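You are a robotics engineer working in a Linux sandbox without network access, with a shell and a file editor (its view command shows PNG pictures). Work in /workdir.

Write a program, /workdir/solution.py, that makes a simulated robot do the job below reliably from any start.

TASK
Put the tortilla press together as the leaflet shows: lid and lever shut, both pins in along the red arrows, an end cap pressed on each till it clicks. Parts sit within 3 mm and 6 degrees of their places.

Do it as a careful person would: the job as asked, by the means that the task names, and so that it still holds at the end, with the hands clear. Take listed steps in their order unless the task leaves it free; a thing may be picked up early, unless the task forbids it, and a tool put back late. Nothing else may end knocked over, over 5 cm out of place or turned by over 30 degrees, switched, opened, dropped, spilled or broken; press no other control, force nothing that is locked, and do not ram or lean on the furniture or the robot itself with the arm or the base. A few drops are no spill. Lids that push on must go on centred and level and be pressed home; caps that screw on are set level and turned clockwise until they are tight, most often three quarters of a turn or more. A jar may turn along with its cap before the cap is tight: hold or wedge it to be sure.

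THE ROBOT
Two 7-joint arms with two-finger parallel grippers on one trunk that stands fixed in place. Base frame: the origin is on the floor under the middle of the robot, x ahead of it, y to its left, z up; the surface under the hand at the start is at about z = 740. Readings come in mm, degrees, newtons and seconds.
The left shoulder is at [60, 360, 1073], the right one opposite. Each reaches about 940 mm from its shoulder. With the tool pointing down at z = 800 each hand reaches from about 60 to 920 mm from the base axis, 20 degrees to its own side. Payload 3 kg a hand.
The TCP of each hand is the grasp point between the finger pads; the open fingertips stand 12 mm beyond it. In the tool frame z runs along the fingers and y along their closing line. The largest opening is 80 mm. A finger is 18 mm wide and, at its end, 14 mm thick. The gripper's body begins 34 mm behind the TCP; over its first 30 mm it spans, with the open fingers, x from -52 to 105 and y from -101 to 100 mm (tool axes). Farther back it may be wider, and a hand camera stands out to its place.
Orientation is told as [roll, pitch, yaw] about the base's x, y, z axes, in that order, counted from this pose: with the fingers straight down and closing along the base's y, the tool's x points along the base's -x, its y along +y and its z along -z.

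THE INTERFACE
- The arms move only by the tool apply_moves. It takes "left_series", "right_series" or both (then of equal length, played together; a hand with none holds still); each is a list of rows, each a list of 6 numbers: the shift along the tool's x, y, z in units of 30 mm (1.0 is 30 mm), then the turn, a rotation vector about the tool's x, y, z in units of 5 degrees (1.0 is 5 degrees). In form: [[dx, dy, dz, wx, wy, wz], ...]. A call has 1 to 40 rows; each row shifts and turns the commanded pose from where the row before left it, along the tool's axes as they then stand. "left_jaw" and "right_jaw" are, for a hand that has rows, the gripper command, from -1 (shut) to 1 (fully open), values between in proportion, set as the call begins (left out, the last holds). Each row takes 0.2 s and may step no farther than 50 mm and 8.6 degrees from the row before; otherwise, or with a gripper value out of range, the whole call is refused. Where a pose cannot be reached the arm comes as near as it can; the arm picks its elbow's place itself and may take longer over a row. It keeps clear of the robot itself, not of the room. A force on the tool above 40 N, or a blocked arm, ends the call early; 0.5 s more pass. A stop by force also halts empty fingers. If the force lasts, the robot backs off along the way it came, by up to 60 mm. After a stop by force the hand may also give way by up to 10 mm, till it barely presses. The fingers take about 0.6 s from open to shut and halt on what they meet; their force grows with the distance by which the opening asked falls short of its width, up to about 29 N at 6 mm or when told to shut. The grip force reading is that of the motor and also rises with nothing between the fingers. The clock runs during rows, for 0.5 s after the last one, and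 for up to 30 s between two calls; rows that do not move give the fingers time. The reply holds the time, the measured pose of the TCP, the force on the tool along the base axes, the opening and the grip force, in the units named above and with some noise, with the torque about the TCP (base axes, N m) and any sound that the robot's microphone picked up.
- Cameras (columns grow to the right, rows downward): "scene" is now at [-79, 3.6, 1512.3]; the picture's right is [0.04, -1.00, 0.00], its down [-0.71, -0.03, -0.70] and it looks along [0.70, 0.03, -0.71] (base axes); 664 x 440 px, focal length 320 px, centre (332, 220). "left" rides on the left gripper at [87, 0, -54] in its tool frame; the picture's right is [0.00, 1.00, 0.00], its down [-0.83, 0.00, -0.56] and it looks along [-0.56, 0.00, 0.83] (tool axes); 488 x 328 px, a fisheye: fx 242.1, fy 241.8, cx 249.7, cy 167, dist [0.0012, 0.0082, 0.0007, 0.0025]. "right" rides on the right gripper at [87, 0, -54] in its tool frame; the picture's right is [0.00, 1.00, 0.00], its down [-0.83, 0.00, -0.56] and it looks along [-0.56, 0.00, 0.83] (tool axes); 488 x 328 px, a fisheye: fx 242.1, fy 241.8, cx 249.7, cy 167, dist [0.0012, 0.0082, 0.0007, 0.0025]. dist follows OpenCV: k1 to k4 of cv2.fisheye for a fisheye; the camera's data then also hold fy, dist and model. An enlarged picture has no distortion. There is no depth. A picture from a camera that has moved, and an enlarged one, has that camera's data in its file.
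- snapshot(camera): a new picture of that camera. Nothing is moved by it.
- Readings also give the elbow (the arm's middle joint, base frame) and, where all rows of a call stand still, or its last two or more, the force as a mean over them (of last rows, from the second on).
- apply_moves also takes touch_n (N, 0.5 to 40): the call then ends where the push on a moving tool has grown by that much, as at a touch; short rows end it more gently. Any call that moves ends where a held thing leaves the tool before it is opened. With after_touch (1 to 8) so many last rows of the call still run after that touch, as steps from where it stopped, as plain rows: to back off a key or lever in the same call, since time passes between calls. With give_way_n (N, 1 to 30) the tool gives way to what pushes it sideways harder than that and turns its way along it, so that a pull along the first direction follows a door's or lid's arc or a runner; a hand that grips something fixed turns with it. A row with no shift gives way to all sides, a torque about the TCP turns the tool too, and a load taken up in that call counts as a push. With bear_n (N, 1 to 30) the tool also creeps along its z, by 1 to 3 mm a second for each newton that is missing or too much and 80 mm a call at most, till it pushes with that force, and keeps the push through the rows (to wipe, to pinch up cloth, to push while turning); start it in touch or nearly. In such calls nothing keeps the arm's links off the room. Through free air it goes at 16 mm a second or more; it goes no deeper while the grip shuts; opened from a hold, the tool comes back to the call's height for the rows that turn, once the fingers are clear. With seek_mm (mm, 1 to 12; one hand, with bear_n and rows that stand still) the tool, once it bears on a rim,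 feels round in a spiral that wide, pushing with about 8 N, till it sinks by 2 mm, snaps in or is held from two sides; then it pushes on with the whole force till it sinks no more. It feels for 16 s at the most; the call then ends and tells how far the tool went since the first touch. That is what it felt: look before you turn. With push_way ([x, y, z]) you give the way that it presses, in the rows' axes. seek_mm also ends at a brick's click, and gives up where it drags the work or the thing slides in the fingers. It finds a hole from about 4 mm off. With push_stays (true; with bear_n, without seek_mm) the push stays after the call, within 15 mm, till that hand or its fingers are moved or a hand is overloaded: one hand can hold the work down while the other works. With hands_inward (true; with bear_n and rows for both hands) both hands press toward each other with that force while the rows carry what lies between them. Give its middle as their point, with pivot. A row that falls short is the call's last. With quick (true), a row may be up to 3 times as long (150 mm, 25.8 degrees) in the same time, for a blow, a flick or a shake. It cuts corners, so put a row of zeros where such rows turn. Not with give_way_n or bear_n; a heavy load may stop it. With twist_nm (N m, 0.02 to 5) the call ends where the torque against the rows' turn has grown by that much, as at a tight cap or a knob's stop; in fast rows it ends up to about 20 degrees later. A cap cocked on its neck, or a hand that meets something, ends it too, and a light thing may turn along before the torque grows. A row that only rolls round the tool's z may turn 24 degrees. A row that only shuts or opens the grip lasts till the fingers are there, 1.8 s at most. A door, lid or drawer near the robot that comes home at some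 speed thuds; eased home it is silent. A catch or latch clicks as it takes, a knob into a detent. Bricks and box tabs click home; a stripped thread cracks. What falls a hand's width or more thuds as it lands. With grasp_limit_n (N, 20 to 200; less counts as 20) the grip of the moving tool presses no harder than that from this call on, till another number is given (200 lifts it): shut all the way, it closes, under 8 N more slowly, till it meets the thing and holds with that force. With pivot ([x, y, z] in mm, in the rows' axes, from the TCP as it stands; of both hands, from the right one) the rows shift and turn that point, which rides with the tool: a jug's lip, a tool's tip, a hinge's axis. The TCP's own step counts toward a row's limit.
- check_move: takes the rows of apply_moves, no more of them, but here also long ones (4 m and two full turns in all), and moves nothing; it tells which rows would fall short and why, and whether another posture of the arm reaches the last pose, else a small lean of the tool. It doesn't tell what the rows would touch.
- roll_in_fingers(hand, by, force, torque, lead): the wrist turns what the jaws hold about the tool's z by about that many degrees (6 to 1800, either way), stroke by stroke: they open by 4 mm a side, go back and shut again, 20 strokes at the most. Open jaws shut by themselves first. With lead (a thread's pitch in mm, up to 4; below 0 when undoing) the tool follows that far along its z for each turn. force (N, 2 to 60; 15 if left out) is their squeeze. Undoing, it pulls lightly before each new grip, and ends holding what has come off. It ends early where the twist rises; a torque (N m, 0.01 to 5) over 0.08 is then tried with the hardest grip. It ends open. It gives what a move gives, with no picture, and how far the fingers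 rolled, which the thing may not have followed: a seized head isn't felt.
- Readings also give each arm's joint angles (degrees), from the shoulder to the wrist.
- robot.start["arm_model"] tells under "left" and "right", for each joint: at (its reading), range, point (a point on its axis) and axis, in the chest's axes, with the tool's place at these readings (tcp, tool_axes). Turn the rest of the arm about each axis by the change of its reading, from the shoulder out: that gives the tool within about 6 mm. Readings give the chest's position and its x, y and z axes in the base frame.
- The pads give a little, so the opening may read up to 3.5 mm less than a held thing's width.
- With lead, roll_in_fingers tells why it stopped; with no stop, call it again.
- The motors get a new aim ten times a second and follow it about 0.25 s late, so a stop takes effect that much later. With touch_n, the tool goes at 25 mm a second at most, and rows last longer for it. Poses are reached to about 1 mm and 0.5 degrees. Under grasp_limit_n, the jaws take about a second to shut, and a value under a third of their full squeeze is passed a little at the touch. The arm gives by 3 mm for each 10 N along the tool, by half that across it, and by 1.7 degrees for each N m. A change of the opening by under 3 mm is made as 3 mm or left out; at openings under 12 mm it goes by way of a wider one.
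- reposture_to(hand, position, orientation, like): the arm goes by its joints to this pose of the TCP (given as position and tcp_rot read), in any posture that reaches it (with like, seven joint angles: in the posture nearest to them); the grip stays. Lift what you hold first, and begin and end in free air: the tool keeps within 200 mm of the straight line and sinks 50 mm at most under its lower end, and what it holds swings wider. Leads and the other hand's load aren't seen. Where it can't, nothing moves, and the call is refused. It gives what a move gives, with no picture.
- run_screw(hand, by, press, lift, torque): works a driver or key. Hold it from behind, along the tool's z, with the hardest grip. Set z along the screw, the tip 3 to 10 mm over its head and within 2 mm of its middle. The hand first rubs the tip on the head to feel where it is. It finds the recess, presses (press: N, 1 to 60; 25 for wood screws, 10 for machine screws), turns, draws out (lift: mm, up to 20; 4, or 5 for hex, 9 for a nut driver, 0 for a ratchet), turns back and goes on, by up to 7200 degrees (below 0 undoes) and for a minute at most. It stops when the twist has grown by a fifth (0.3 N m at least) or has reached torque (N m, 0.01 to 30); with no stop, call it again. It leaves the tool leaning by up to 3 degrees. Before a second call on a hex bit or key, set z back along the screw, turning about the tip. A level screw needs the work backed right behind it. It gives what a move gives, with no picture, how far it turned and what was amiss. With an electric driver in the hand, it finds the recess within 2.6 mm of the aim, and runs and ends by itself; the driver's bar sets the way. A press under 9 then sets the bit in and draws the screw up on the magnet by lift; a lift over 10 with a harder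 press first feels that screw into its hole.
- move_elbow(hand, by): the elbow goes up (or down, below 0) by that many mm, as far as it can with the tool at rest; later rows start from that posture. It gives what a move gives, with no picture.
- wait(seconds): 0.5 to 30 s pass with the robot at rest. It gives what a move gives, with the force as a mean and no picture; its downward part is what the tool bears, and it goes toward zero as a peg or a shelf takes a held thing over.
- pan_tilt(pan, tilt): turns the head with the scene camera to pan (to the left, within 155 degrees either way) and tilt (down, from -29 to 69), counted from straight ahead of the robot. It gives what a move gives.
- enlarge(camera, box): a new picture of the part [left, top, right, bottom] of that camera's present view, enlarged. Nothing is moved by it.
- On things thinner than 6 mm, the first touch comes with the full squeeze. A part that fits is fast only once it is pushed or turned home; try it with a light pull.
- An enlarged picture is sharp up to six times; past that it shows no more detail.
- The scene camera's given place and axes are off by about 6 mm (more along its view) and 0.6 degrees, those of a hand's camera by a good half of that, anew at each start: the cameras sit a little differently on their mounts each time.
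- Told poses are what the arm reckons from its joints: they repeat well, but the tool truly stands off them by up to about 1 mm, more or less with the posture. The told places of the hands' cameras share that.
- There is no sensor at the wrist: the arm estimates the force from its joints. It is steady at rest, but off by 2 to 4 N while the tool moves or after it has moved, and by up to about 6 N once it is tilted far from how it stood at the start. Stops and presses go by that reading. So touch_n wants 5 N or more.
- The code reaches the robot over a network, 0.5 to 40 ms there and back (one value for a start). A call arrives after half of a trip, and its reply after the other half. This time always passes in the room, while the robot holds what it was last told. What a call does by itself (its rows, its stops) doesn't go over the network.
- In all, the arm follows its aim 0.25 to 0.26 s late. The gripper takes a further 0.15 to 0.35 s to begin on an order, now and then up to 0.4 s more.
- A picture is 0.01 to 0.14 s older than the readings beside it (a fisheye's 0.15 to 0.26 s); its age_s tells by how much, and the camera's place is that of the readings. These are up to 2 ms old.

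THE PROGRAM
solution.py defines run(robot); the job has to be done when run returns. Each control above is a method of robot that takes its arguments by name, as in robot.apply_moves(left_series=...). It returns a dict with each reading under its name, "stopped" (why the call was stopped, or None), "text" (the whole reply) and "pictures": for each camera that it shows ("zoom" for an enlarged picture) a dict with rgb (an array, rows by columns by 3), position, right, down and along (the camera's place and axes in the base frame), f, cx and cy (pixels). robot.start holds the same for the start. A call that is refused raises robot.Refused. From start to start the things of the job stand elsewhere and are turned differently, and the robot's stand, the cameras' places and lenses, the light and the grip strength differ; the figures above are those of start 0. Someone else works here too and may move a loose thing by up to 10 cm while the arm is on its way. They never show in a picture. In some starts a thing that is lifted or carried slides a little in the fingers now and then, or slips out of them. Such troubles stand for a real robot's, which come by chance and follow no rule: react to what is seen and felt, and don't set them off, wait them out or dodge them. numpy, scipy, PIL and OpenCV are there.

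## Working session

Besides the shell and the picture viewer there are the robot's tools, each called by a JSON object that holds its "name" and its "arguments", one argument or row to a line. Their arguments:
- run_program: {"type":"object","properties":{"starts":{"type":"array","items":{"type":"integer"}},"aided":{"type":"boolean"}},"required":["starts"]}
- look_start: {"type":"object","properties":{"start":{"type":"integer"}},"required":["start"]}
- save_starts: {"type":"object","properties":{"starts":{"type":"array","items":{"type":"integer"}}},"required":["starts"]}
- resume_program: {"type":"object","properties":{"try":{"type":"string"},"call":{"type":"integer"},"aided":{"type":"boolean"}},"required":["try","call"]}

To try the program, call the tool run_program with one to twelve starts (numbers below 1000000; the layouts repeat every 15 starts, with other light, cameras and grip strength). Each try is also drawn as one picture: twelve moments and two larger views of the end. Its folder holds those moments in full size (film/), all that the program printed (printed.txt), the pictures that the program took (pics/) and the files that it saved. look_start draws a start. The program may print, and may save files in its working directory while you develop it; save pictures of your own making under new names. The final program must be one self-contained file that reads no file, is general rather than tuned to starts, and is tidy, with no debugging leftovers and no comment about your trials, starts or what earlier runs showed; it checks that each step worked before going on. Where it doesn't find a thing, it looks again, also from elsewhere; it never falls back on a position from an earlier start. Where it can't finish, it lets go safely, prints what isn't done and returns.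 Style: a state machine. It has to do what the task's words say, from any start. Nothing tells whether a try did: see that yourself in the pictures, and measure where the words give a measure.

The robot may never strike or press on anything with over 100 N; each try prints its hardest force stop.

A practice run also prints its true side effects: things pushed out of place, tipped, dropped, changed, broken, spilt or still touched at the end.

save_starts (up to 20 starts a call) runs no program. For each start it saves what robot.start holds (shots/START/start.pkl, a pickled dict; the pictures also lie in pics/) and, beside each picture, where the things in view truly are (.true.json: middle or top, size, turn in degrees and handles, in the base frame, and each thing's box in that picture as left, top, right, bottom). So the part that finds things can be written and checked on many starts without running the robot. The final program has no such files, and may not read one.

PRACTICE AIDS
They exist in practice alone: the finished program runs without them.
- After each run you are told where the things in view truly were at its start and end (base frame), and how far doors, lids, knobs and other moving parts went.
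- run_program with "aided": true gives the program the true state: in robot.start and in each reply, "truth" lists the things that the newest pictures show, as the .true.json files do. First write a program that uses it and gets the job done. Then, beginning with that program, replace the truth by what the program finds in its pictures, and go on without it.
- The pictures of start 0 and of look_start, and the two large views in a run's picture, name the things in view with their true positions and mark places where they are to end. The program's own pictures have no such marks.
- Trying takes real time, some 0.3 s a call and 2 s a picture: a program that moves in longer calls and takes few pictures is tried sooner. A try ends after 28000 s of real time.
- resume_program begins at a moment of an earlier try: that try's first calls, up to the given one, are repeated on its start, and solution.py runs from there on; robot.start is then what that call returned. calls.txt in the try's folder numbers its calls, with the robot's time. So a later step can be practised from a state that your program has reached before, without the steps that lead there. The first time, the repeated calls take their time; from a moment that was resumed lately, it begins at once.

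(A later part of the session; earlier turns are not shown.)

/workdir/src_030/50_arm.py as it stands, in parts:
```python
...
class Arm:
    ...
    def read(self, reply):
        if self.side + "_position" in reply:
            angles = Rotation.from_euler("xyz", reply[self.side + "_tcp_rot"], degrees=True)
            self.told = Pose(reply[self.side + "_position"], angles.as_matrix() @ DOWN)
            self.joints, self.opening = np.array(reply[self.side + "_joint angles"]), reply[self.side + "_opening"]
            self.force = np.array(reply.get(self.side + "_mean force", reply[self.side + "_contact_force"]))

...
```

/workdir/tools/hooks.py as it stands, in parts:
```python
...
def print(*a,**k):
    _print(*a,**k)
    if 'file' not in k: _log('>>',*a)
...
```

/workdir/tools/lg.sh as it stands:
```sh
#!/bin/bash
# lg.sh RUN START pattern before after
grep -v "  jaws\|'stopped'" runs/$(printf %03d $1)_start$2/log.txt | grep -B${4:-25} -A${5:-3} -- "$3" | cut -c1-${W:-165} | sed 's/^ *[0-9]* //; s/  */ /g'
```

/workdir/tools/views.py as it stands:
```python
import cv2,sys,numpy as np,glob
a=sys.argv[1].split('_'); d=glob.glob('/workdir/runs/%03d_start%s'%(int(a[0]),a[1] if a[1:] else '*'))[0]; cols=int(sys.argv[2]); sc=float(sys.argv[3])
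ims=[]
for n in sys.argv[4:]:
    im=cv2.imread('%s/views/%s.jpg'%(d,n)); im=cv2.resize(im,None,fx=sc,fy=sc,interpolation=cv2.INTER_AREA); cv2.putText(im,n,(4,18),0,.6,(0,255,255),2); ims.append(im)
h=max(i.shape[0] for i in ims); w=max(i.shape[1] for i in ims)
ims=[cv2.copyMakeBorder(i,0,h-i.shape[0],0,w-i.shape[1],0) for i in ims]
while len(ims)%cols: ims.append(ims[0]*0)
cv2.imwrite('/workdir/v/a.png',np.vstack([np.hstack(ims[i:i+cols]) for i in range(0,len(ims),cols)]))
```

{"name": "run_program", "arguments": {
  "starts": [70,79,80,81,82,83,84,85,86,87,88,89],
  "aided": true
}}

```text
start 70: the program ran to its end; ended at 1326 s after 864 calls; force stops 2, the hardest at 42 N; side effects: none; picture: runs/031_start70/film.png
truly, at the start (base frame, mm): press base middle [727.0, 59.0, 776.0], turned 88.0 degrees; press lid middle [811.0, 302.0, 753.0], turned -87.0 degrees; press lever middle [712.0, -249.0, 762.0], turned -82.0 degrees; hinge pin middle [654.0, -121.0, 770.0], turned 9.0 degrees; hinge pin middle [723.0, -110.0, 770.0], turned 9.0 degrees; end cap middle [650.0, 334.0, 769.0], turned 161.0 degrees; end cap middle [631.0, 277.0, 769.0], turned 161.0 degrees; lever rest middle [718.0, -280.0, 751.0], turned -64.0 degrees; pin rest middle [689.0, -118.0, 755.0], turned -81.0 degrees; cap rest middle [642.0, 305.0, 751.0], turned -109.0 degrees
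truly, at the end (base frame, mm): press base middle [685.0, 116.0, 776.0], turned -108.0 degrees; press lid middle [700.0, 111.0, 781.0], turned -108.0 degrees; press lever middle [687.0, 117.0, 808.0], turned -107.0 degrees; hinge pin middle [779.0, 85.0, 782.0], turned -18.0 degrees; hinge pin middle [591.0, 147.0, 800.0], turned 162.0 degrees; end cap middle [790.0, 117.0, 782.0], turned -18.0 degrees; end cap middle [601.0, 188.0, 748.0], turned 92.0 degrees; cap rest middle [642.0, 305.0, 751.0], turned -109.0 degrees; lever rest middle [718.0, -280.0, 751.0], turned -64.0 degrees
Setback: the pin slipped out of the right hand.
Setback: the cap slipped out of the left hand.
Setback: the pin had to be laid down elsewhere first.
Setback: the right arm was stopped: stopped in row 5 (right hand): the force on the tool passed its limit at 42 N (the readings are from after the stop) (hand on the other arm); the commanded pose is now the measured one.
Setback: the cap of the lever is not in its seat.
Setback: the cap is out of reach.
Setback: the cap of the lever is not in its seat.
Setback: the cap is out of reach.
Setback: the cap of the lever is not in its seat.
Setback: the cap is out of reach.
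Setback: the cap of the lever is not in its seat.
Setback: the cap is out of reach.
Setback: the cap of the lever is not in its seat.
Setback: the cap is out of reach.
Setback: the cap of the lever is not in its seat.
Setback: the cap is out of reach.
Setback: the cap of the lever is not in its seat.
Not done: cap of the lever.

start 79: the program ran to its end; ended at 1449 s after 880 calls; force stops 0; side effects: none; picture: runs/031_start79/film.png
truly, at the start (base frame, mm): press base middle [741.0, 70.0, 776.0], turned -94.0 degrees; press lid middle [734.0, 292.0, 753.0], turned -175.0 degrees; press lever middle [654.0, -312.0, 756.0], turned -117.0 degrees; hinge pin middle [701.0, -109.0, 770.0], turned -17.0 degrees; hinge pin middle [768.0, -129.0, 770.0], turned -17.0 degrees; end cap middle [569.0, 359.0, 769.0], turned -173.0 degrees; end cap middle [577.0, 299.0, 769.0], turned -173.0 degrees; cap rest middle [574.0, 329.0, 751.0], turned -82.0 degrees; lever rest middle [710.0, -238.0, 751.0], turned -87.0 degrees; pin rest middle [733.0, -121.0, 755.0], turned -107.0 degrees
truly, at the end (base frame, mm): press base middle [773.0, 44.0, 776.0], turned -100.0 degrees; press lid middle [789.0, 41.0, 781.0], turned -99.0 degrees; press lever middle [775.0, 43.0, 808.0], turned -100.0 degrees; hinge pin middle [871.0, 27.0, 782.0], turned -10.0 degrees; hinge pin middle [752.0, -8.0, 747.0], turned -164.0 degrees; end cap middle [569.0, 359.0, 769.0], turned -173.0 degrees; end cap middle [877.0, 59.0, 782.0], turned 170.0 degrees; cap rest middle [574.0, 329.0, 751.0], turned -82.0 degrees
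Setback: the pin slipped out of the right hand.
Setback: the base is not where it was seen.
Setback: the base is not where it was seen.
Setback: the pin has to be taken anew.
Setback: the lever is not in its seat.
Setback: the lever is not where it was seen.
Setback: the pin is not where it was seen.
Setback: the pin is out of reach.
Setback: the pin is not where it was seen.
Setback: the pin is not where it was seen.
Setback: the pin is not where it was seen.
Setback: the pin is out of reach.
Setback: the pin is out of reach.
Setback: the pin is out of reach.
Setback: the pin is out of reach.
Setback: the pin is out of reach.
Setback: the pin is not where it was seen.
Not done: pin of the lever, cap of the lever.

start 80: the program ran to its end; ended at 989 s after 616 calls; force stops 0; side effects: none; picture: runs/031_start80/film.png
truly, at the start (base frame, mm): press base middle [697.0, 47.0, 776.0], turned 86.0 degrees; press lid middle [787.0, 282.0, 753.0], turned 50.0 degrees; press lever middle [830.0, -179.0, 758.0], turned 9.0 degrees; hinge pin middle [653.0, -136.0, 770.0], turned 19.0 degrees; hinge pin middle [720.0, -114.0, 770.0], turned 19.0 degrees; end cap middle [580.0, 319.0, 769.0], turned -179.0 degrees; end cap middle [581.0, 259.0, 769.0], turned -179.0 degrees; cap rest middle [581.0, 289.0, 751.0], turned -89.0 degrees; pin rest middle [687.0, -128.0, 755.0], turned -71.0 degrees; lever rest middle [757.0, -310.0, 751.0], turned -72.0 degrees
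truly, at the end (base frame, mm): press base middle [666.0, 59.0, 776.0], turned -100.0 degrees; press lid middle [682.0, 56.0, 781.0], turned -100.0 degrees; press lever middle [668.0, 58.0, 808.0], turned -101.0 degrees; hinge pin middle [569.0, 77.0, 800.0], turned 169.0 degrees; hinge pin middle [764.0, 41.0, 782.0], turned -10.0 degrees; end cap middle [575.0, 109.0, 800.0], turned -10.0 degrees; end cap middle [770.0, 74.0, 782.0], turned -10.0 degrees; cap rest middle [580.0, 289.0, 751.0], turned -89.0 degrees
Setback: the pin slipped out of the right hand.
Setback: the cap slipped out of the left hand.
The lid lies 0.5 mm and the lever 0.9 mm off the middle.
The press is put together.

start 81: the program ran to its end; ended at 977 s after 639 calls; force stops 0; side effects: none; picture: runs/031_start81/film.png
truly, at the start (base frame, mm): press base middle [808.0, 80.0, 776.0], turned -44.0 degrees; press lid middle [881.0, 397.0, 753.0], turned 71.0 degrees; press lever middle [795.0, -360.0, 756.0], turned -55.0 degrees; hinge pin middle [740.0, -129.0, 770.0], turned 6.0 degrees; hinge pin middle [810.0, -122.0, 770.0], turned 6.0 degrees; end cap middle [685.0, 375.0, 769.0], turned 163.0 degrees; end cap middle [668.0, 317.0, 769.0], turned 163.0 degrees; cap rest middle [677.0, 346.0, 751.0], turned -107.0 degrees
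truly, at the end (base frame, mm): press base middle [723.0, 62.0, 776.0], turned -99.0 degrees; press lid middle [738.0, 59.0, 781.0], turned -99.0 degrees; press lever middle [724.0, 61.0, 808.0], turned -100.0 degrees; hinge pin middle [625.0, 77.0, 800.0], turned -9.0 degrees; hinge pin middle [821.0, 46.0, 782.0], turned 171.0 degrees; end cap middle [630.0, 110.0, 800.0], turned -9.0 degrees; end cap middle [826.0, 79.0, 782.0], turned -9.0 degrees; cap rest middle [676.0, 346.0, 751.0], turned -106.0 degrees
Setback: the pin slipped out of the right hand.
Setback: the pin had to be laid down elsewhere first.
Setback: the cap slipped out of the left hand.
The lid lies 0.4 mm and the lever 1.2 mm off the middle.
The press is put together.

start 82: the program ran to its end; ended at 926 s after 616 calls; force stops 0; side effects: none; picture: runs/031_start82/film.png
truly, at the start (base frame, mm): press base middle [691.0, 65.0, 776.0], turned 90.0 degrees; press lid middle [787.0, 381.0, 753.0], turned -63.0 degrees; press lever middle [570.0, -357.0, 756.0], turned 26.0 degrees; hinge pin middle [660.0, -152.0, 770.0], turned 27.0 degrees; hinge pin middle [722.0, -119.0, 770.0], turned 27.0 degrees; end cap middle [610.0, 379.0, 769.0], turned 178.0 degrees; end cap middle [608.0, 319.0, 769.0], turned 178.0 degrees; cap rest middle [610.0, 349.0, 751.0], turned -92.0 degrees; lever rest middle [661.0, -312.0, 751.0], turned -112.0 degrees; pin rest middle [691.0, -138.0, 755.0], turned -62.0 degrees
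truly, at the end (base frame, mm): press base middle [629.0, 114.0, 776.0], turned -99.0 degrees; press lid middle [644.0, 112.0, 781.0], turned -99.0 degrees; press lever middle [630.0, 114.0, 808.0], turned -99.0 degrees; hinge pin middle [531.0, 129.0, 800.0], turned -12.0 degrees; hinge pin middle [727.0, 98.0, 782.0], turned -9.0 degrees; end cap middle [536.0, 161.0, 800.0], turned 171.0 degrees; end cap middle [732.0, 131.0, 782.0], turned 171.0 degrees; cap rest middle [608.0, 349.0, 751.0], turned -92.0 degrees; lever rest middle [661.0, -312.0, 751.0], turned -112.0 degrees
Setback: the pin slipped out of the right hand.
Setback: the cap slipped out of the left hand.
The lid lies 0.4 mm and the lever 0.0 mm off the middle.
The press is put together.

start 83: the program ran to its end; ended at 1197 s after 754 calls; force stops 0; side effects: none; picture: runs/031_start83/film.png
truly, at the start (base frame, mm): press base middle [708.0, 105.0, 776.0], turned -88.0 degrees; press lid middle [817.0, 413.0, 753.0], turned 65.0 degrees; press lever middle [824.0, -191.0, 756.0], turned 172.0 degrees; hinge pin middle [675.0, -180.0, 770.0], turned 32.0 degrees; hinge pin middle [734.0, -142.0, 770.0], turned 32.0 degrees; end cap middle [612.0, 296.0, 769.0], turned -175.0 degrees; end cap middle [617.0, 237.0, 769.0], turned -175.0 degrees; cap rest middle [615.0, 267.0, 751.0], turned -85.0 degrees; pin rest middle [705.0, -163.0, 755.0], turned -58.0 degrees; lever rest middle [733.0, -305.0, 751.0], turned -102.0 degrees
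truly, at the end (base frame, mm): press base middle [646.0, 94.0, 776.0], turned -99.0 degrees; press lid middle [662.0, 90.0, 781.0], turned -99.0 degrees; press lever middle [648.0, 95.0, 808.0], turned -99.0 degrees; hinge pin middle [549.0, 110.0, 800.0], turned -9.0 degrees; hinge pin middle [745.0, 77.0, 783.0], turned -9.0 degrees; end cap middle [750.0, 110.0, 783.0], turned -9.0 degrees; end cap middle [554.0, 143.0, 800.0], turned 171.0 degrees; cap rest middle [614.0, 266.0, 751.0], turned -85.0 degrees; lever rest middle [733.0, -305.0, 751.0], turned -102.0 degrees
Setback: the pin slipped out of the right hand.
Setback: the cap slipped out of the left hand.
Setback: the cap of the lid is not in its seat.
Setback: the lever had to be laid down elsewhere first.
Setback: the cap had to be laid down elsewhere first.
Setback: the cap is not where it was seen.
Setback: the pin of the lever is 4.0 mm out, 0.7 mm aside and 0.9 degrees off.
Setback: the cap had to be laid down elsewhere first.
The lid lies 1.1 mm and the lever 1.2 mm off the middle.
The press is put together.

start 84: the program ran to its end; ended at 924 s after 602 calls; force stops 0; side effects: none; picture: runs/031_start84/film.png
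truly, at the start (base frame, mm): press base middle [696.0, 95.0, 776.0], turned -59.0 degrees; press lid middle [772.0, 373.0, 753.0], turned 137.0 degrees; press lever middle [874.0, -269.0, 762.0], turned 13.0 degrees; hinge pin middle [668.0, -92.0, 770.0], turned -6.0 degrees; hinge pin middle [737.0, -99.0, 770.0], turned -6.0 degrees; end cap middle [591.0, 343.0, 769.0], turned 176.0 degrees; end cap middle [587.0, 283.0, 769.0], turned 176.0 degrees; cap rest middle [590.0, 313.0, 751.0], turned -94.0 degrees; pin rest middle [702.0, -98.0, 755.0], turned -96.0 degrees; lever rest middle [809.0, -276.0, 751.0], turned -57.0 degrees
truly, at the end (base frame, mm): press base middle [665.0, 96.0, 776.0], turned -109.0 degrees; press lid middle [679.0, 91.0, 781.0], turned -109.0 degrees; press lever middle [666.0, 96.0, 808.0], turned -110.0 degrees; hinge pin middle [758.0, 64.0, 782.0], turned -19.0 degrees; hinge pin middle [572.0, 130.0, 800.0], turned 161.0 degrees; end cap middle [583.0, 161.0, 800.0], turned -19.0 degrees; end cap middle [769.0, 95.0, 782.0], turned -19.0 degrees; cap rest middle [588.0, 313.0, 751.0], turned -94.0 degrees
Setback: the pin slipped out of the right hand.
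Setback: the cap slipped out of the left hand.
The lid lies 0.2 mm and the lever 0.6 mm off the middle.
The press is put together.

start 85: the program ran to its end; ended at 1039 s after 674 calls; force stops 0; side effects: none; picture: runs/031_start85/film.png
truly, at the start (base frame, mm): press base middle [727.0, 59.0, 776.0], turned 88.0 degrees; press lid middle [811.0, 302.0, 753.0], turned -87.0 degrees; press lever middle [712.0, -249.0, 762.0], turned -82.0 degrees; hinge pin middle [654.0, -121.0, 770.0], turned 9.0 degrees; hinge pin middle [723.0, -110.0, 770.0], turned 9.0 degrees; end cap middle [650.0, 334.0, 769.0], turned 161.0 degrees; end cap middle [631.0, 277.0, 769.0], turned 161.0 degrees; pin rest middle [689.0, -118.0, 755.0], turned -81.0 degrees; lever rest middle [718.0, -280.0, 751.0], turned -64.0 degrees; cap rest middle [642.0, 305.0, 751.0], turned -109.0 degrees
truly, at the end (base frame, mm): press base middle [666.0, 61.0, 776.0], turned -99.0 degrees; press lid middle [682.0, 58.0, 781.0], turned -99.0 degrees; press lever middle [668.0, 61.0, 808.0], turned -99.0 degrees; hinge pin middle [569.0, 77.0, 800.0], turned 171.0 degrees; hinge pin middle [764.0, 45.0, 782.0], turned -9.0 degrees; end cap middle [574.0, 109.0, 800.0], turned 171.0 degrees; end cap middle [769.0, 77.0, 782.0], turned 171.0 degrees; cap rest middle [642.0, 305.0, 751.0], turned -109.0 degrees
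Setback: the pin slipped out of the right hand.
Setback: the cap slipped out of the left hand.
Setback: the cap had to be laid down elsewhere first.
Setback: the cap is out of reach.
The lid lies 0.1 mm and the lever 0.2 mm off the middle.
The press is put together.

start 86: the program ran to its end; ended at 942 s after 593 calls; force stops 0; side effects: none; picture: runs/031_start86/film.png
truly, at the start (base frame, mm): press base middle [724.0, 103.0, 776.0], turned -101.0 degrees; press lid middle [791.0, 362.0, 753.0], turned 93.0 degrees; press lever middle [789.0, -313.0, 765.0], turned -13.0 degrees; hinge pin middle [712.0, -98.0, 770.0], turned -8.0 degrees; hinge pin middle [782.0, -108.0, 770.0], turned -8.0 degrees; end cap middle [589.0, 351.0, 769.0], turned -178.0 degrees; end cap middle [591.0, 291.0, 769.0], turned -178.0 degrees; lever rest middle [783.0, -266.0, 751.0], turned -64.0 degrees; cap rest middle [591.0, 321.0, 751.0], turned -88.0 degrees; pin rest middle [746.0, -105.0, 755.0], turned -98.0 degrees
truly, at the end (base frame, mm): press base middle [646.0, 116.0, 776.0], turned -120.0 degrees; press lid middle [659.0, 108.0, 781.0], turned -120.0 degrees; press lever middle [789.0, -313.0, 765.0], turned -13.0 degrees; hinge pin middle [637.0, 45.0, 747.0], turned -82.0 degrees; hinge pin middle [783.0, -108.0, 770.0], turned -7.0 degrees; end cap middle [589.0, 351.0, 769.0], turned -178.0 degrees; end cap middle [591.0, 291.0, 769.0], turned -178.0 degrees; cap rest middle [591.0, 321.0, 751.0], turned -88.0 degrees; yellow tin middle [650.0, -780.0, 749.0], turned -84.0 degrees
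Setback: the pin slipped out of the right hand.
Setback: the pin is not where it was seen.
Setback: the pin is not where it was seen.
Setback: the pin is not where it was seen.
Setback: the pin is not where it was seen.
Setback: the pin is not where it was seen.
Setback: the pin is not where it was seen.
Setback: the pin is not where it was seen.
Setback: the pin is not where it was seen.
Setback: the pin is not where it was seen.
Setback: the pin is not where it was seen.
Setback: the pin is not where it was seen.
Setback: the pin is not where it was seen.
Setback: the pin is not where it was seen.
Setback: the pin is not where it was seen.
Setback: the pin is not where it was seen.
Setback: the pin is not where it was seen.
Not done: pin of the lid, cap of the lid, lever, pin of the lever, cap of the lever.

start 87: the program ran to its end; ended at 1273 s after 845 calls; force stops 0; side effects: none; picture: runs/031_start87/film.png
truly, at the start (base frame, mm): press base middle [699.0, 27.0, 776.0], turned 136.0 degrees; press lid middle [826.0, 324.0, 753.0], turned 122.0 degrees; press lever middle [919.0, -179.0, 756.0], turned 20.0 degrees; hinge pin middle [711.0, -190.0, 770.0], turned 1.0 degrees; hinge pin middle [781.0, -188.0, 770.0], turned 1.0 degrees; end cap middle [631.0, 292.0, 769.0], turned 176.0 degrees; end cap middle [627.0, 232.0, 769.0], turned 176.0 degrees; cap rest middle [629.0, 262.0, 751.0], turned -94.0 degrees; pin rest middle [746.0, -192.0, 755.0], turned -89.0 degrees; lever rest middle [800.0, -311.0, 751.0], turned -92.0 degrees
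truly, at the end (base frame, mm): press base middle [663.0, 60.0, 776.0], turned -110.0 degrees; press lid middle [677.0, 55.0, 781.0], turned -110.0 degrees; press lever middle [664.0, 61.0, 808.0], turned -110.0 degrees; hinge pin middle [756.0, 26.0, 782.0], turned 160.0 degrees; hinge pin middle [570.0, 94.0, 800.0], turned -20.0 degrees; end cap middle [767.0, 57.0, 782.0], turned -20.0 degrees; end cap middle [692.0, 141.0, 748.0], turned -91.0 degrees; cap rest middle [629.0, 262.0, 751.0], turned -94.0 degrees; blue salsa cup middle [369.0, 820.0, 763.0], turned 90.0 degrees
Setback: the pin slipped out of the right hand.
Setback: the cap slipped out of the left hand.
Setback: the cap of the lid is not in its seat.
Setback: the lever had to be laid down elsewhere first.
Setback: the cap is out of reach.
Setback: the cap is not where it was seen.
Setback: the cap is not where it was seen.
Setback: the cap is not where it was seen.
Setback: the cap is not where it was seen.
Setback: the cap is not where it was seen.
Setback: the cap is not where it was seen.
Setback: the cap is not where it was seen.
Setback: the cap is not where it was seen.
Setback: the cap is not where it was seen.
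Setback: the cap is not where it was seen.
Setback: the cap is not where it was seen.
Setback: the cap is not where it was seen.
Not done: cap of the lever.

start 88: the program ran to its end; ended at 1270 s after 780 calls; force stops 0; side effects: press pin1 on the floor; picture: runs/031_start88/film.png
truly, at the start (base frame, mm): press base middle [756.0, 115.0, 776.0], turned 91.0 degrees; press lid middle [792.0, 332.0, 753.0], turned -120.0 degrees; press lever middle [746.0, -267.0, 762.0], turned 58.0 degrees; hinge pin middle [724.0, -33.0, 770.0], turned -25.0 degrees; hinge pin middle [787.0, -63.0, 770.0], turned -25.0 degrees; end cap middle [589.0, 347.0, 769.0], turned -161.0 degrees; end cap middle [609.0, 290.0, 769.0], turned -161.0 degrees; cap rest middle [600.0, 319.0, 751.0], turned -71.0 degrees; lever rest middle [715.0, -220.0, 751.0], turned -63.0 degrees; pin rest middle [754.0, -50.0, 755.0], turned -115.0 degrees
truly, at the end (base frame, mm): press base middle [629.0, 134.0, 776.0], turned -119.0 degrees; press lid middle [643.0, 127.0, 781.0], turned -119.0 degrees; press lever middle [630.0, 133.0, 808.0], turned -120.0 degrees; hinge pin middle [716.0, 86.0, 782.0], turned -29.0 degrees; hinge pin middle [221.0, -317.0, 7.0], turned 90.0 degrees; end cap middle [589.0, 347.0, 769.0], turned -161.0 degrees; end cap middle [732.0, 115.0, 782.0], turned 151.0 degrees; cap rest middle [600.0, 319.0, 751.0], turned -71.0 degrees; yellow tin middle [650.0, -730.0, 749.0], turned -84.0 degrees
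Setback: the lid had to be laid down elsewhere first.
Setback: the pin slipped out of the right hand.
Setback: the pin of the lever is not in its seat.
Setback: the pin is out of reach.
Setback: the pin of the lever is not in its seat.
Setback: the pin is not where it was seen.
Setback: the pin of the lever is not in its seat.
Setback: the pin is not where it was seen.
Setback: the pin is not where it was seen.
Setback: the pin of the lever is not in its seat.
Setback: the pin is not where it was seen.
Setback: the pin of the lever is not in its seat.
Setback: the pin is not where it was seen.
Setback: the pin of the lever is not in its seat.
Setback: the pin is not where it was seen.
Setback: the pin of the lever is not in its seat.
Setback: the pin is not where it was seen.
Not done: pin of the lever, cap of the lever.

start 89: the program ran to its end; ended at 1246 s after 799 calls; force stops 0; side effects: none; picture: runs/031_start89/film.png
truly, at the start (base frame, mm): press base middle [777.0, 219.0, 776.0], turned -67.0 degrees; press lid middle [786.0, 519.0, 753.0], turned 163.0 degrees; press lever middle [728.0, -235.0, 762.0], turned -152.0 degrees; hinge pin middle [720.0, 36.0, 770.0], turned -2.0 degrees; hinge pin middle [790.0, 34.0, 770.0], turned -2.0 degrees; end cap middle [583.0, 310.0, 769.0], turned 165.0 degrees; end cap middle [567.0, 252.0, 769.0], turned 165.0 degrees; cap rest middle [576.0, 281.0, 751.0], turned -105.0 degrees; lever rest middle [803.0, -174.0, 751.0], turned -70.0 degrees; pin rest middle [754.0, 33.0, 755.0], turned -92.0 degrees
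truly, at the end (base frame, mm): press base middle [628.0, 137.0, 776.0], turned -98.0 degrees; press lid middle [643.0, 135.0, 781.0], turned -98.0 degrees; press lever middle [630.0, 138.0, 808.0], turned -98.0 degrees; hinge pin middle [726.0, 124.0, 782.0], turned -8.0 degrees; hinge pin middle [758.0, 39.0, 755.0], turned 21.0 degrees; end cap middle [583.0, 310.0, 769.0], turned 165.0 degrees; end cap middle [731.0, 157.0, 782.0], turned 172.0 degrees; cap rest middle [576.0, 281.0, 751.0], turned -105.0 degrees; yellow tin middle [650.0, -730.0, 749.0], turned -84.0 degrees
Setback: the pin slipped out of the right hand.
Setback: the pin is out of reach.
Setback: the pin is out of reach.
Setback: the pin is out of reach.
Setback: the pin is out of reach.
Setback: the pin is out of reach.
Setback: the pin is out of reach.
Setback: the pin is out of reach.
Setback: the pin is out of reach.
Setback: the pin is out of reach.
Setback: the pin is out of reach.
Setback: the pin is out of reach.
Setback: the pin is out of reach.
Setback: the pin is out of reach.
Setback: the pin is out of reach.
Setback: the pin is out of reach.
Setback: the pin is out of reach.
Not done: pin of the lever, cap of the lever.
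```

```bash
cd /workdir && W=170 tools/lg.sh 31 70 "arm was stopped" 60 6 | grep -v "fit v\|ears" | tail -36; grep -n "" runs/031_start70/calls.txt | sed -n '1,3p'; grep -l "other arm" runs/*/log.txt
```

```text
 load (0.1, -0.2, -0.8 | -1.2, 0.0, -0.4)
 feel left (593.5, 169.4, 812.0 | 179.7, -36.4, -100.9) e [ 0.3 0.5 -1.4] F [ 1.03 5.51 -4.42]
 both (array([593.8, 169.5, 810.6]), array([ 0.32, 7.92, -4.66]), 16.8) (array([574.6, 79.5, 808.2]), array([ 1. , -6.36, 0.56]), 0.0)
 both (array([593.8, 169.9, 810.8]), array([ 2. , 10.49, -4.97]), 16.8) (array([575.2, 80. , 808.1]), array([ -1.9 , -11.18, 1.55]), 0.0)
 both (array([594. , 169.9, 810.8]), array([ 1.75, 13.48, -5.25]), 16.8) (array([575.1, 80.5, 808.1]), array([ -1.35, -13.59, 1.64]), 0.0)
 both (array([594.1, 169.9, 811. ]), array([ 2.63, 14.31, -5.4 ]), 16.8) (array([575.9, 81.7, 808.3]), array([ -1.47, -14.95, 1.17]), 0.0)
 both (array([594.2, 169.8, 811.1]), array([ 2.15, 16.54, -5.79]), 16.8) (array([575.9, 81.8, 808.2]), array([ -2.17, -17.11, 1.83]), 0.0)
 both (array([594.7, 169.6, 811.4]), array([ 3.24, 19.23, -5.75]), 16.8) (array([576.2, 82.3, 808.3]), array([ -1.86, -18.79, 0.8 ]), 0.0)
 both (array([594.3, 167.2, 811.8]), array([ 3.12, 18.55, -3.29]), 16.8) (array([576.5, 83.2, 808.3]), array([ -4.04, -21.6 , 2.24]), 0.0)
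 both (array([594.7, 165.4, 813. ]), array([ 4.47, 16.63, -1.37]), 16.8) (array([577.4, 85.5, 808.2]), array([ -3.03, -19.63, 1.81]), 0.0)
 both (array([594.5, 164.7, 813.3]), array([ 5. , 18.4 , -0.75]), 16.8) (array([577.4, 85.5, 808.2]), array([ -3.31, -22.26, 2.5 ]), 0.0)
 both (array([594.4, 164.2, 814.1]), array([ 4.89, 19.35, 0.44]), 16.8) (array([577.6, 86. , 808.2]), array([ -6.78, -26.74, 3.73]), 0.0)
 both (array([594.7, 162.9, 815. ]), array([ 2.65, 21.58, 2.81]), 16.8) (array([577.6, 86.5, 808.1]), array([ -7.74, -29.29, 4.14]), 0.0)
 both (array([593.8, 155.3, 823.6]), array([-0.3, 2.5, 3.1]), 0.0) (array([577.5, 89.5, 808.3]), array([ 1. , -0.2, 0.2]), 0.0)
 ! {'stops so far': '1, the hardest at 40 N'}
 both (array([594.1, 154.8, 823.3]), array([0.13, 2.59, 2.94]), 0.0) (array([578.3, 90.4, 808.4]), array([ 0.47, -1.49, 0.07]), 0.0)
 ! {'stops so far': '1, the hardest at 40 N'}
 both (array([593.7, 152.3, 822.1]), array([0.87, 2.84, 1.03]), 0.0) (array([578.4, 91.2, 808.5]), array([ 0.42, -4.42, -0.45]), 0.0)
 ! {'stops so far': '1, the hardest at 40 N'}
 both (array([593.5, 151.2, 822.3]), array([0.49, 2.3 , 1. ]), 0.0) (array([578.7, 92. , 808.6]), array([-2.67, -8.42, 1.06]), 0.0)
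 ! {'stops so far': '1, the hardest at 40 N'}
 both (array([593.2, 150.1, 822.5]), array([1.62, 2.04, 1.95]), 0.0) (array([578.9, 92.9, 808.5]), array([-2.93, -9.08, 1.17]), 0.0)
 ! {'stops so far': '1, the hardest at 40 N'}
 both (array([592.9, 148.2, 822.4]), array([0.28, 2.57, 2.2 ]), 0.0) (array([579.1, 94.6, 808.7]), array([-2.84, -9.35, 1.68]), 0.0)
 ! {'stops so far': '1, the hardest at 40 N'}
 both (array([592.3, 147.4, 822.3]), array([0.62, 2.29, 1.96]), 0.0) (array([579. , 96.1, 808.6]), array([-2.7 , -9.7 , 0.87]), 0.0)
 ! {'stops so far': '1, the hardest at 40 N'}
 ! {'stops so far': '1, the hardest at 40 N'}
 ! {'stops so far': '1, the hardest at 40 N'}
>> Setback: the right arm was stopped: stopped in row 5 (right hand): the force on the tool passed its limit at 42 N (the readings are from after the stop) (hand on
RECOVER done 5 call 705 MB 242
 ! {'stops so far': '2, the hardest at 42 N'}
 ! {'stops so far': '2, the hardest at 42 N'}
 feel left (591.5, 137.7, 886.4 | -178.9, -37.4, -102.8) e [ 0.5 1.6 -0.6] F [ 1.33 -0.81 -2.84]
 ! {'stops so far': '2, the hardest at 42 N'}
 feel right (572.0, 74.4, 891.9 | 178.0, 20.8, -102.8) e [-0.6 0.8 0. ] F [ 1.14 -1.16 -1.32]
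1:1 2.5 s apply_moves
2:2 3.6 s reposture_to
3:3 6.5 s apply_moves
runs/031_start70/log.txt
```

```bash
cd /workdir && W=170 tools/lg.sh 31 70 "arm was stopped" 230 0 | grep -v "fit v.*\(BASE\|PIN\|LID\|LEVER\)\|ears\|both\|stops so far" | awk '/fit v/{k=$2$3$4; if(k==p)next; p=k} {print}' | tail -52 | cut -c1-140
```

```text
 feel right (673.3, -16.3, 778.1 | -179.8, -4.4, -149.9) e [0.7 0. 0.3] F [-0.03 0.55 -1.66]
INSERT_PIN done 4 call 591 MB 242
 travel right (563.1, 19.6, 840.7 | 179.7, -0.2, -101.4) e [-1. -0.5 0.4]
 load (-0.1, 0.2, 0.1 | 0.0, -0.0, 0.7)
 feel right (565.3, 33.4, 805.2 | 179.7, -0.2, -102.2) e [ 0.2 0.4 -0.3] F [ 0.24 -0.27 0.6 ]
 load (-0.0, 0.2, 0.1 | -0.1, -0.0, 0.2)
 feel right (570.3, 58.2, 805.1 | 179.7, -0.0, -101.7) e [-0.1 0.2 -0.1] F [ 1.08 -1.29 -0.19]
 load (-0.1, -0.4, 0.3 | -0.2, -0.0, 0.1)
 feel right (577.1, 92.2, 804.7 | 179.7, 0.1, -101.6) e [-0.3 -0.5 0.1] F [ 1.46 -1.24 0.39]
 load (-0.1, -0.3, 0.3 | -0.4, -0.0, -0.1)
PUSH_PIN done 4 call 612 MB 242
 travel right (567.6, 44.0, 858.1 | 179.7, 24.9, -101.6) e [ 0.4 -0. -0.4]
 feel right (571.7, 66.2, 808.1 | 179.7, 24.9, -101.6) e [ 0.5 -0.2 0.4] F [ 1.06 -1.26 -0.33]
 feel right (574.6, 80.6, 808.0 | 179.7, 24.9, -101.6) e [ 0. -0.1 0.1] F [ 0.9 -0.96 0.75]
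CHECK done 4 call 625 MB 242
 travel right (575.8, 118.9, 905.4 | -180.0, 0.0, -156.4) e [ 0.1 -0.6 -0.1]
 travel right (580.4, 141.5, 905.4 | -180.0, 0.0, 133.6) e [ 0.5 -0.2 -0.6]
 press (682.6, 109.6, 740.3 | -0.2, -0.1, -101.4) truth-est [ 1.2 0.1 -0.3] (-0.2, 0.3, 28.1 | -0.0, 0.0, -0.2) (-0.3, -99.9, 61.0 | -0.1, 0
 seated pin of the lever True (31.0, -100.4, 60.1 | 0.5, 0.0, 90.1) [1. 0.9 0.5]
PLAN done 5 call 631 MB 242
FETCH done 5 call 631 MB 242
 travel left (630.1, 277.8, 862.8 | -180.0, -8.0, -107.6) e [ 0.2 0. -0.6]
 fit v[105] CAP 0.76 129mm d(1.3,0.7)
 fit v[105] CAP 0.69 86mm d(1.8,1.3)
 fit v[105] CAP 0.61 81mm d(3.6,2.4)
 fit v[105] CAP 0.67 122mm d(3.0,4.6)
 fit v[105] CAP 0.77 123mm d(0.9,0.5)
 at cap (631.3, 277.7, 767.1 | 0.4, 0.0, 161.6) truth-est [-0.3 -0.7 1.9]
 fit v[105] CAP_REST 0.75 453mm d(0.7,0.2)
 travel left (650.1, 334.4, 850.4 | -180.0, -35.4, -108.4) e [-0.4 -0.1 1.1]
 fit v[105, 106] CAP 0.77 217mm d(1.1,0.4)
 fit v[106] CAP 0.79 85mm d(0.1,0.0)
 at cap (631.3, 277.2, 768.0 | 0.7, 0.0, 161.4) truth-est [-0.3 -0.2 1. ]
 feel left (639.3, 301.0, 802.3 | -179.9, -35.7, -108.7) e [-0.5 0.8 -0.3] F [ 1.14 0.16 -0.84]
 fit v[105, 106, 107] CAP 0.76 325mm d(0.2,0.2)
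 fit v[107] CAP 0.77 107mm d(0.4,0.1)
 at cap (631.2, 276.6, 768.1 | 1.0, 0.0, 161.3) truth-est [-0.2 0.4 0.9]
 feel left (637.4, 295.0, 794.2 | -179.9, -36.0, -108.7) e [-0.1 -0.5 0.6] F [ 1.69 1.16 -0.74]
 feel left (633.6, 283.9, 778.0 | -179.9, -36.0, -108.7) e [ 0. -0. -0.5] F [ 1.72 1.73 -1.46]
 feel left (633.9, 284.1, 802.5 | -179.6, -35.9, -108.8) e [-0.4 -0.1 -0.7] F [ 2.85 -0.36 -4.09]
PUT_CAP done 5 call 658 MB 242
 travel left (597.2, 191.4, 846.0 | 179.7, -35.2, -101.2) e [0.4 0.2 0.4]
 fit v[108] CAP 0.84
 load (0.1, -0.0, -0.6 | 0.3, 0.0, -0.1)
 travel right (569.3, 49.6, 857.2 | 179.8, 24.9, -101.5) e [-0.7 -0.4 -0.9]
 feel right (572.5, 70.8, 807.7 | 179.8, 24.9, -101.5) e [ 1.3 0.2 -0.9] F [ 1.19 -0.84 0.12]
 feel right (574.4, 80.6, 807.7 | 179.8, 24.9, -101.5) e [ 0.2 -0.3 0.1] F [ 2.68 -1.49 0.48]
 feel left (596.0, 186.6, 812.1 | 179.7, -34.9, -101.2) e [ 0.3 -0.5 0.1] F [ 2.43 0.72 -1.52]
 fit v[110] CAP 0.79
 load (0.1, -0.2, -0.8 | -1.2, 0.0, -0.4)
 feel left (593.5, 169.4, 812.0 | 179.7, -36.4, -100.9) e [ 0.3 0.5 -1.4] F [ 1.03 5.51 -4.42]
>> Setback: the right arm was stopped: stopped in row 5 (right hand): the force on the tool passed its limit at 42 N (the readings are from 
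```

```bash
cd /workdir && W=150 tools/lg.sh 31 85 "heard" 9 0 | grep -v "fit v\|ears" | tail -24; python3 tools/views.py 31_70 4 0.8 105 107 109 110
```

```text
 load (0.2, 2.8, 0.8 | 2.0, 0.0, 0.5)
 feel left (769.9, 83.7, 792.2 | -179.9, -33.0, -100.7) e [0.5 1.6 0.6] F [-0.39 2.15 -2.09]
 both (array([770.4, 85.4, 792.9]), array([-0.49, 4.06, -2.16]), 16.6) (array([753.9, -5.9, 789.1]), array([-0.81, -4.81, 0.88]), 0.0)
 both (array([770.8, 85.3, 792.7]), array([-1.32, 7.67, -1. ]), 16.6) (array([754.2, -5.8, 789.2]), array([-2.4 , -8.54, 1.76]), 0.0)
 both (array([770.9, 85.3, 792.8]), array([-0.84, 9.17, -0.94]), 16.6) (array([754.3, -5.5, 789.2]), array([ -3.05, -10.39, 1.99]), 0.0)
 both (array([771. , 85.7, 793. ]), array([-1.54, 12.25, -0.05]), 16.6) (array([754.8, -5.1, 789.3]), array([ -4.45, -13.63, 2.46]), 0.0)
 both (array([771.2, 85.9, 792.9]), array([-1.95, 14.36, 0.32]), 16.6) (array([755.4, -4.8, 789.4]), array([ -5.68, -15.75, 2.9 ]), 0.0)
 ! {'heard': 'snap'}
--
 load (0.0, 1.7, -1.8 | -4.3, -0.3, -0.1)
 feel left (574.8, 114.9, 813.2 | 179.7, 29.4, 80.7) e [-0.4 -0.4 -0.7] F [ 1.38 3.32 -2.82]
 both (array([574.7, 114.6, 812.7]), array([ 1.03, 6.22, -3.18]), 16.6) (array([559.7, 25.9, 807.1]), array([-0.53, -3.24, -0.48]), 0.0)
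 both (array([574.6, 114.4, 812.8]), array([ 1.56, 7.9 , -1.28]), 16.6) (array([559.8, 26.4, 807.2]), array([-1.52, -5.48, -0.19]), 0.0)
 both (array([574.9, 114.1, 812.7]), array([ 0.81, 11.5 , -0.88]), 16.6) (array([559.8, 26.5, 807.2]), array([-2.4 , -7.92, 0.26]), 0.0)
 ! {'heard': 'snap'}
```

View /workdir/v/a.png

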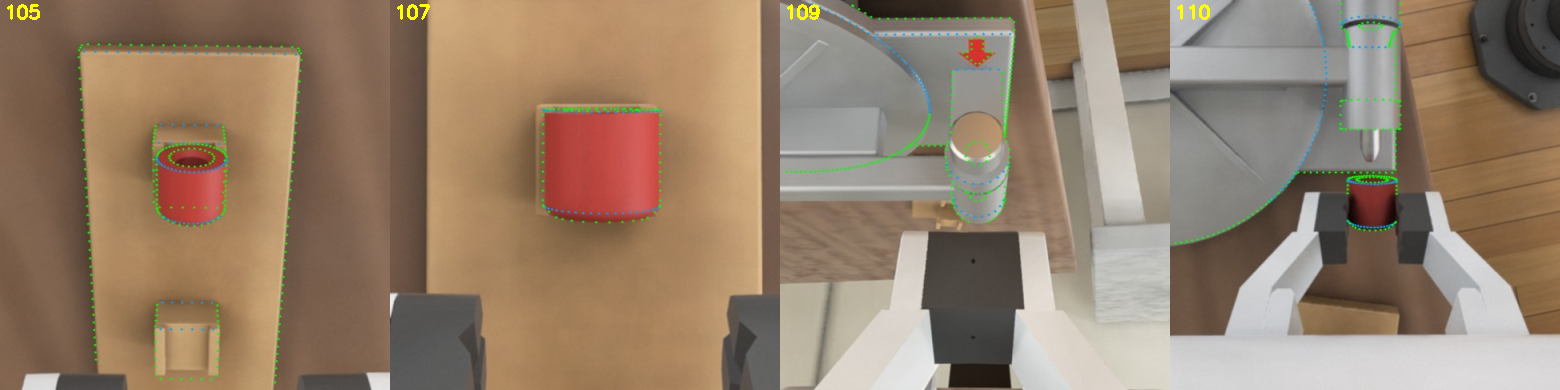

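```bash
cd /workdir && cat > exp/t52.py <<'E'
import re,glob,numpy as np
for d in sorted(glob.glob('runs/0[23]*_start*')):
    L=open(d+'/log.txt').read().split('\n'); out=[]; cur=[]
    for i,l in enumerate(L):
        if ' both ' in l:
            n=[float(x) for x in re.findall(r'-?\d+\.?\d*',l[l.index('both'):])]
            cur.append(n)
        elif cur and "'heard'" in l:
            c=np.array(cur); f=np.hypot(c[:,3],c[:,4]); out.append('%d:%.0f(z%+.0f)'%(len(c),f.max(),c[-1,5])); cur=[]; 
            cur=None
        elif cur and 'stops so far' not in l and 'both' not in l:
            c=np.array(cur); f=np.hypot(c[:,3],c[:,4]); out.append('NO %d:%.0f'%(len(c),f.max())); cur=[]
        if cur is None:
            j=i+1
            while ' both ' in L[j] or 'stops so' in L[j]: L[j]=''; j+=1
            cur=[]
    print(d[5:].replace('_start','/'),' '.join(out),end=' | ')
E
python3 exp/t52.py; echo; W=150 tools/lg.sh 31 70 "heard" 9 3 | grep -v "fit v\|ears" | tail -14
```

```text
024/31 5:11(z+2) 4:13(z+1) | 024/32 4:14(z+1) 4:15(z+2) | 024/33 4:13(z+2) 3:10(z+3) | 
 load (-0.3, -0.3, -0.6 | -0.0, 0.0, -0.0)
 feel left (772.3, 83.7, 790.8 | 179.8, -35.0, -109.8) e [0.8 1.7 0.4] F [ 0.89 5. -1.89]
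 both (array([773.2, 85.1, 791.2]), array([ 1.35, 7.65, -1.04]), 16.8) (array([ 7.416e+02, -4.000e-01, 7.874e+02]), array([-2.85, -8.49, 0.
 both (array([772.8, 85.2, 791.4]), array([ 3.12, 9.15, -1.72]), 16.8) (array([ 7.418e+02, -3.000e-01, 7.874e+02]), array([ -3.63, -10.53, 
 both (array([773.2, 85.6, 791.6]), array([ 3.27, 11.58, -2.28]), 16.8) (array([7.426e+02, 2.000e-01, 7.874e+02]), array([ -5.23, -12.57, 1.
 both (array([773.9, 86. , 791.5]), array([ 4.07, 13.66, -2.22]), 16.8) (array([743.8, 1. , 787.5]), array([ -7.05, -15.83, 2.09]), 0.0)
 ! {'heard': 'snap'}
 both (array([773.9, 85.3, 792.1]), array([ 3.79, 14.78, -2.5 ]), 16.8) (array([744. , 1.1, 787.5]), array([ -6.99, -16.2 , 1.87]), 0.0)
 both (array([773.1, 84.8, 791.3]), array([ 1.69, 3.24, -1.62]), 16.8) (array([7.417e+02, 1.000e-01, 7.879e+02]), array([ 0.93, -3.39, 0.3 ]
CHECK done 2 call 414 MB 242Traceback (most recent call last):
  File "/workdir/exp/t52.py", line 9, in <module>
    c=np.array(cur); f=np.hypot(c[:,3],c[:,4]); out.append('%d:%.0f(z%+.0f)'%(len(c),f.max(),c[-1,5])); cur=[];
ValueError: setting an array element with a sequence. The requested array has an inhomogeneous shape after 1 dimensions. The detected shape was (4,) + inhomogeneous part.
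```

```bash
cd /workdir && sed -i "s/r'-?\\\\d+\\\\.?\\\\d\*'/r'-?\\\\d+\\\\.?\\\\d*(?:e[-+]\\\\d+)?'/" exp/t52.py && grep findall exp/t52.py && python3 exp/t52.py
```

```text
            n=[float(x) for x in re.findall(r'-?\d+\.?\d*(?:e[-+]\d+)?',l[l.index('both'):])]
024/31 5:11(z+2) 4:13(z+1) | 024/32 4:14(z+1) 4:15(z+2) | 024/33 4:13(z+2) 3:10(z+3) | 024/34 4:14(z+2) 4:14(z-0) | 024/35 6:15(z+3) 4:12(z+2) | 024/36 3:10(z-1) 4:13(z-1) | 024/37 5:15(z-1) 4:16(z-4) | 024/38 4:15(z-2) 4:14(z-3) | 024/39 4:14(z+0) 3:10(z+0) | 024/40 4:16(z+1) 4:19(z+1) | 024/41 4:16(z+2) 3:14(z+4) | 024/42 5:16(z+1) 4:13(z+1) | 026/55 3:12(z+1) 3:13(z-1) | 026/56 4:14(z+3) 3:11(z+3) | 026/57 4:14(z+1) | 026/58 4:10(z-1) 4:11(z-2) | 026/59 4:15(z+4) 4:14(z+2) | 026/60 NO 14:31 | 026/61 4:13(z+0) 4:14(z+2) | 026/62 5:13(z+2) 4:13(z+2) | 026/63 4:15(z+5) | 026/64 4:12(z+0) 4:13(z-0) | 026/65 4:14(z+1) 4:16(z-3) | 026/66 4:12(z+1) 4:15(z-2) | 029/67 5:18(z+1) | 029/68 5:16(z+0) | 029/69 4:14(z-1) | 029/70  | 029/71 4:11(z-1) | 029/72 5:16(z+2) 5:15(z+1) | 029/73 3:13(z-0) | 029/74 4:11(z-2) | 029/75 5:15(z+0) 3:10(z-0) | 029/76 5:14(z+0) 4:13(z-1) | 029/77 4:14(z+2) 4:16(z-1) | 029/78 4:14(z+0) 3:13(z-2) | 031/70 4:14(z-2) NO 18:22 | 031/79 7:12(z+5) | 031/80 4:15(z+5) 4:13(z-2) | 031/81 5:17(z+2) 5:17(z-1) | 031/82 4:14(z-1) 3:14(z-2) | 031/83 4:15(z+2) 3:17(z+2) | 031/84 4:15(z+1) 4:15(z-1) | 031/85 5:14(z+0) 3:12(z-1) | 031/86  | 031/87 5:14(z+1) | 031/88 4:16(z-2) | 031/89 5:16(z+2) | 
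```

```bash
cd /workdir && W=150 tools/lg.sh 26 60 "both" 8 14 | grep -v "fit v\|ears" | head -42; python3 - <<'E'
import re,glob,numpy as np
# z error and z force just before pressing, for all presses
o=[]
for d in sorted(glob.glob('/workdir/runs/0[23]*_start*')):
    L=open(d+'/log.txt').read().split('\n')
    for i,l in enumerate(L):
        if ' both ' in l and 'feel left' in L[i-1]:
            n=lambda s:[float(x) for x in re.findall(r'-?\d+\.?\d*(?:e[-+]\d+)?',s)]
            a=n(L[i-1][L[i-1].index(' e '):]); k=i-2
            while 'feel left' not in L[k]: k-=1
            b=n(L[k][L[k].index(' e '):]); o.append((round(a[5]-b[5],1),a[2],d[-11:].replace('_start','/')))
o.sort(); print(o[:12],o[-6:],np.mean([x[0] for x in o]),np.std([x[0] for x in o]))
E
```

```text
 feel right (751.9, -11.6, 787.3 | -180.0, 25.0, -99.2) e [-0.5 0.2 0.6] F [-1.41 0.02 1.41]
 feel right (753.5, -1.7, 787.3 | -180.0, 25.0, -99.2) e [ 0.6 -1.2 0.2] F [-0.87 -1.17 0.22]
 feel left (771.0, 104.2, 791.6 | 179.8, -34.7, -99.3) e [ 0.1 -0.4 -0.3] F [-0.44 1.02 -0.19]
 load (0.1, -0.7, -0.0 | 0.8, 0.2, -0.1)
 feel left (767.8, 84.0, 791.1 | 179.8, -34.2, -99.0) e [1.2 0.8 1.5] F [1.3 3.15 3.82]
 both (array([768.9, 85. , 792.6]), array([2.46, 5.21, 3.43]), 16.7) (array([754.5, -3.3, 787.6]), array([-1.22, -7.11, 0.48]), 0.0)
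 both (array([769. , 84.6, 792.6]), array([1.65, 7.95, 3.37]), 16.7) (array([754.8, -3. , 787.3]), array([-1.51, -9.17, 0.5 ]), 0.0)
 both (array([769.2, 84.6, 792.7]), array([ 0.84, 10.82, 3.53]), 16.7) (array([755. , -2.8, 787.2]), array([ -2.6 , -11.48, 0.75]), 0.0)
 both (array([769.1, 84.7, 792.8]), array([ 1.8 , 12.21, 3.14]), 16.7) (array([755.2, -2.7, 786.8]), array([ -3.76, -13.6 , 0.81]), 0.0)
 both (array([769.2, 84.3, 792.7]), array([-0.03, 14.85, 3.29]), 16.7) (array([755.6, -2.2, 787. ]), array([ -4.79, -16.72, -0.02]), 0.0)
 both (array([769.4, 84.4, 792.8]), array([-1.06, 17.74, 3.64]), 16.7) (array([756. , -2. , 786.9]), array([ -5.95, -19.18, -0.06]), 0.0)
 both (array([769.5, 84.6, 792.8]), array([ 0.63, 19.2 , 2.46]), 16.7) (array([756.3, -1.8, 787.1]), array([ -6.68, -20.92, 0.23]), 0.0)
 both (array([770. , 85. , 792.9]), array([-0.97, 22.95, 2.55]), 16.7) (array([757. , -1.6, 786.9]), array([ -5.92, -22.48, 0.11]), 0.0)
 both (array([770.1, 84.4, 792.9]), array([ 0.97, 23.99, 2.63]), 16.7) (array([757.9, -1.1, 786.9]), array([ -7.43, -26.28, 1.08]), 0.0)
 both (array([770.2, 84.6, 792.9]), array([ 1.46, 26.26, 2.78]), 16.7) (array([758.1, -0.9, 786.9]), array([ -7.89, -28.24, 1.27]), 0.0)
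 both (array([770.4, 84.7, 792.9]), array([ 1.36, 28.8 , 3.03]), 16.7) (array([ 7.587e+02, -7.000e-01, 7.871e+02]), array([ -8.44, -30.18, 
 both (array([770.6, 84.8, 792.9]), array([ 1.72, 31.45, 2.92]), 16.7) (array([ 7.591e+02, -5.000e-01, 7.871e+02]), array([ -9.6 , -32.2 , 
 both (array([769.6, 84.3, 792.7]), array([3.28, 4.3 , 3.03]), 16.7) (array([754.3, -1.3, 788.1]), array([ 0.2 , -5.29, 0.5 ]), 0.0)
 both (array([769.2, 84.1, 792.8]), array([ 3.73, -0.62, 3.05]), 16.7) (array([753.7, -2.4, 788. ]), array([ 0.39, -0.44, 1.19]), 0.0)
CHECK done 2 call 446 MB 206
 travel left (733.6, 38.1, 884.4 | 180.0, 0.0, -154.2) e [ 0.8 -0.2 0.4]
 travel left (737.3, 60.9, 884.4 | -180.0, 0.0, 135.8) e [-0.7 -0.3 -0.6]
 press (667.8, 60.6, 740.5 | 0.0, -0.0, -98.8) truth-est [-1.8 -0.8 -0.5] (0.8, 0.1, 28.7 | -0.0, 0.0, 0.9)
 seated cap of the lid True (-33.9, 97.4, 42.0 | 2.2, -0.0, -90.0) [1.4 1.2 2.2]
>> Setback: the cap has not clicked.
PRESS_CAP done 2 call 453 MB 206
>> Setback: there is no free way for the right arm.
RECOVER done 2 call 454 MB 206
SURVEY done 2 call 454 MB 206
CALIBRATE done 2 call 463 MB 210
RESUME done 2 call 463 MB 210
[(-5.1, -0.7, '031/85'), (-3.9, -0.3, '026/58'), (-3.7, 0.6, '031/85'), (-3.3, -0.0, '031/80'), (-2.9, -1.4, '031/70'), (-2.3, -0.3, '029/78'), (-2.2, 0.8, '026/58'), (-2.1, -0.3, '026/59'), (-2.1, 0.5, '026/55'), (-1.8, 1.0, '029/74'), (-1.6, 0.9, '024/35'), (-1.4, -0.2, '024/34')] [(2.2, 1.1, '024/39'), (2.7, 0.6, '029/77'), (2.8, 0.8, '026/63'), (3.3, 1.5, '024/41'), (3.8, 1.1, '024/35'), (4.0, 1.5, '026/60')] -0.01842105263157894 1.7077000943340035
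```

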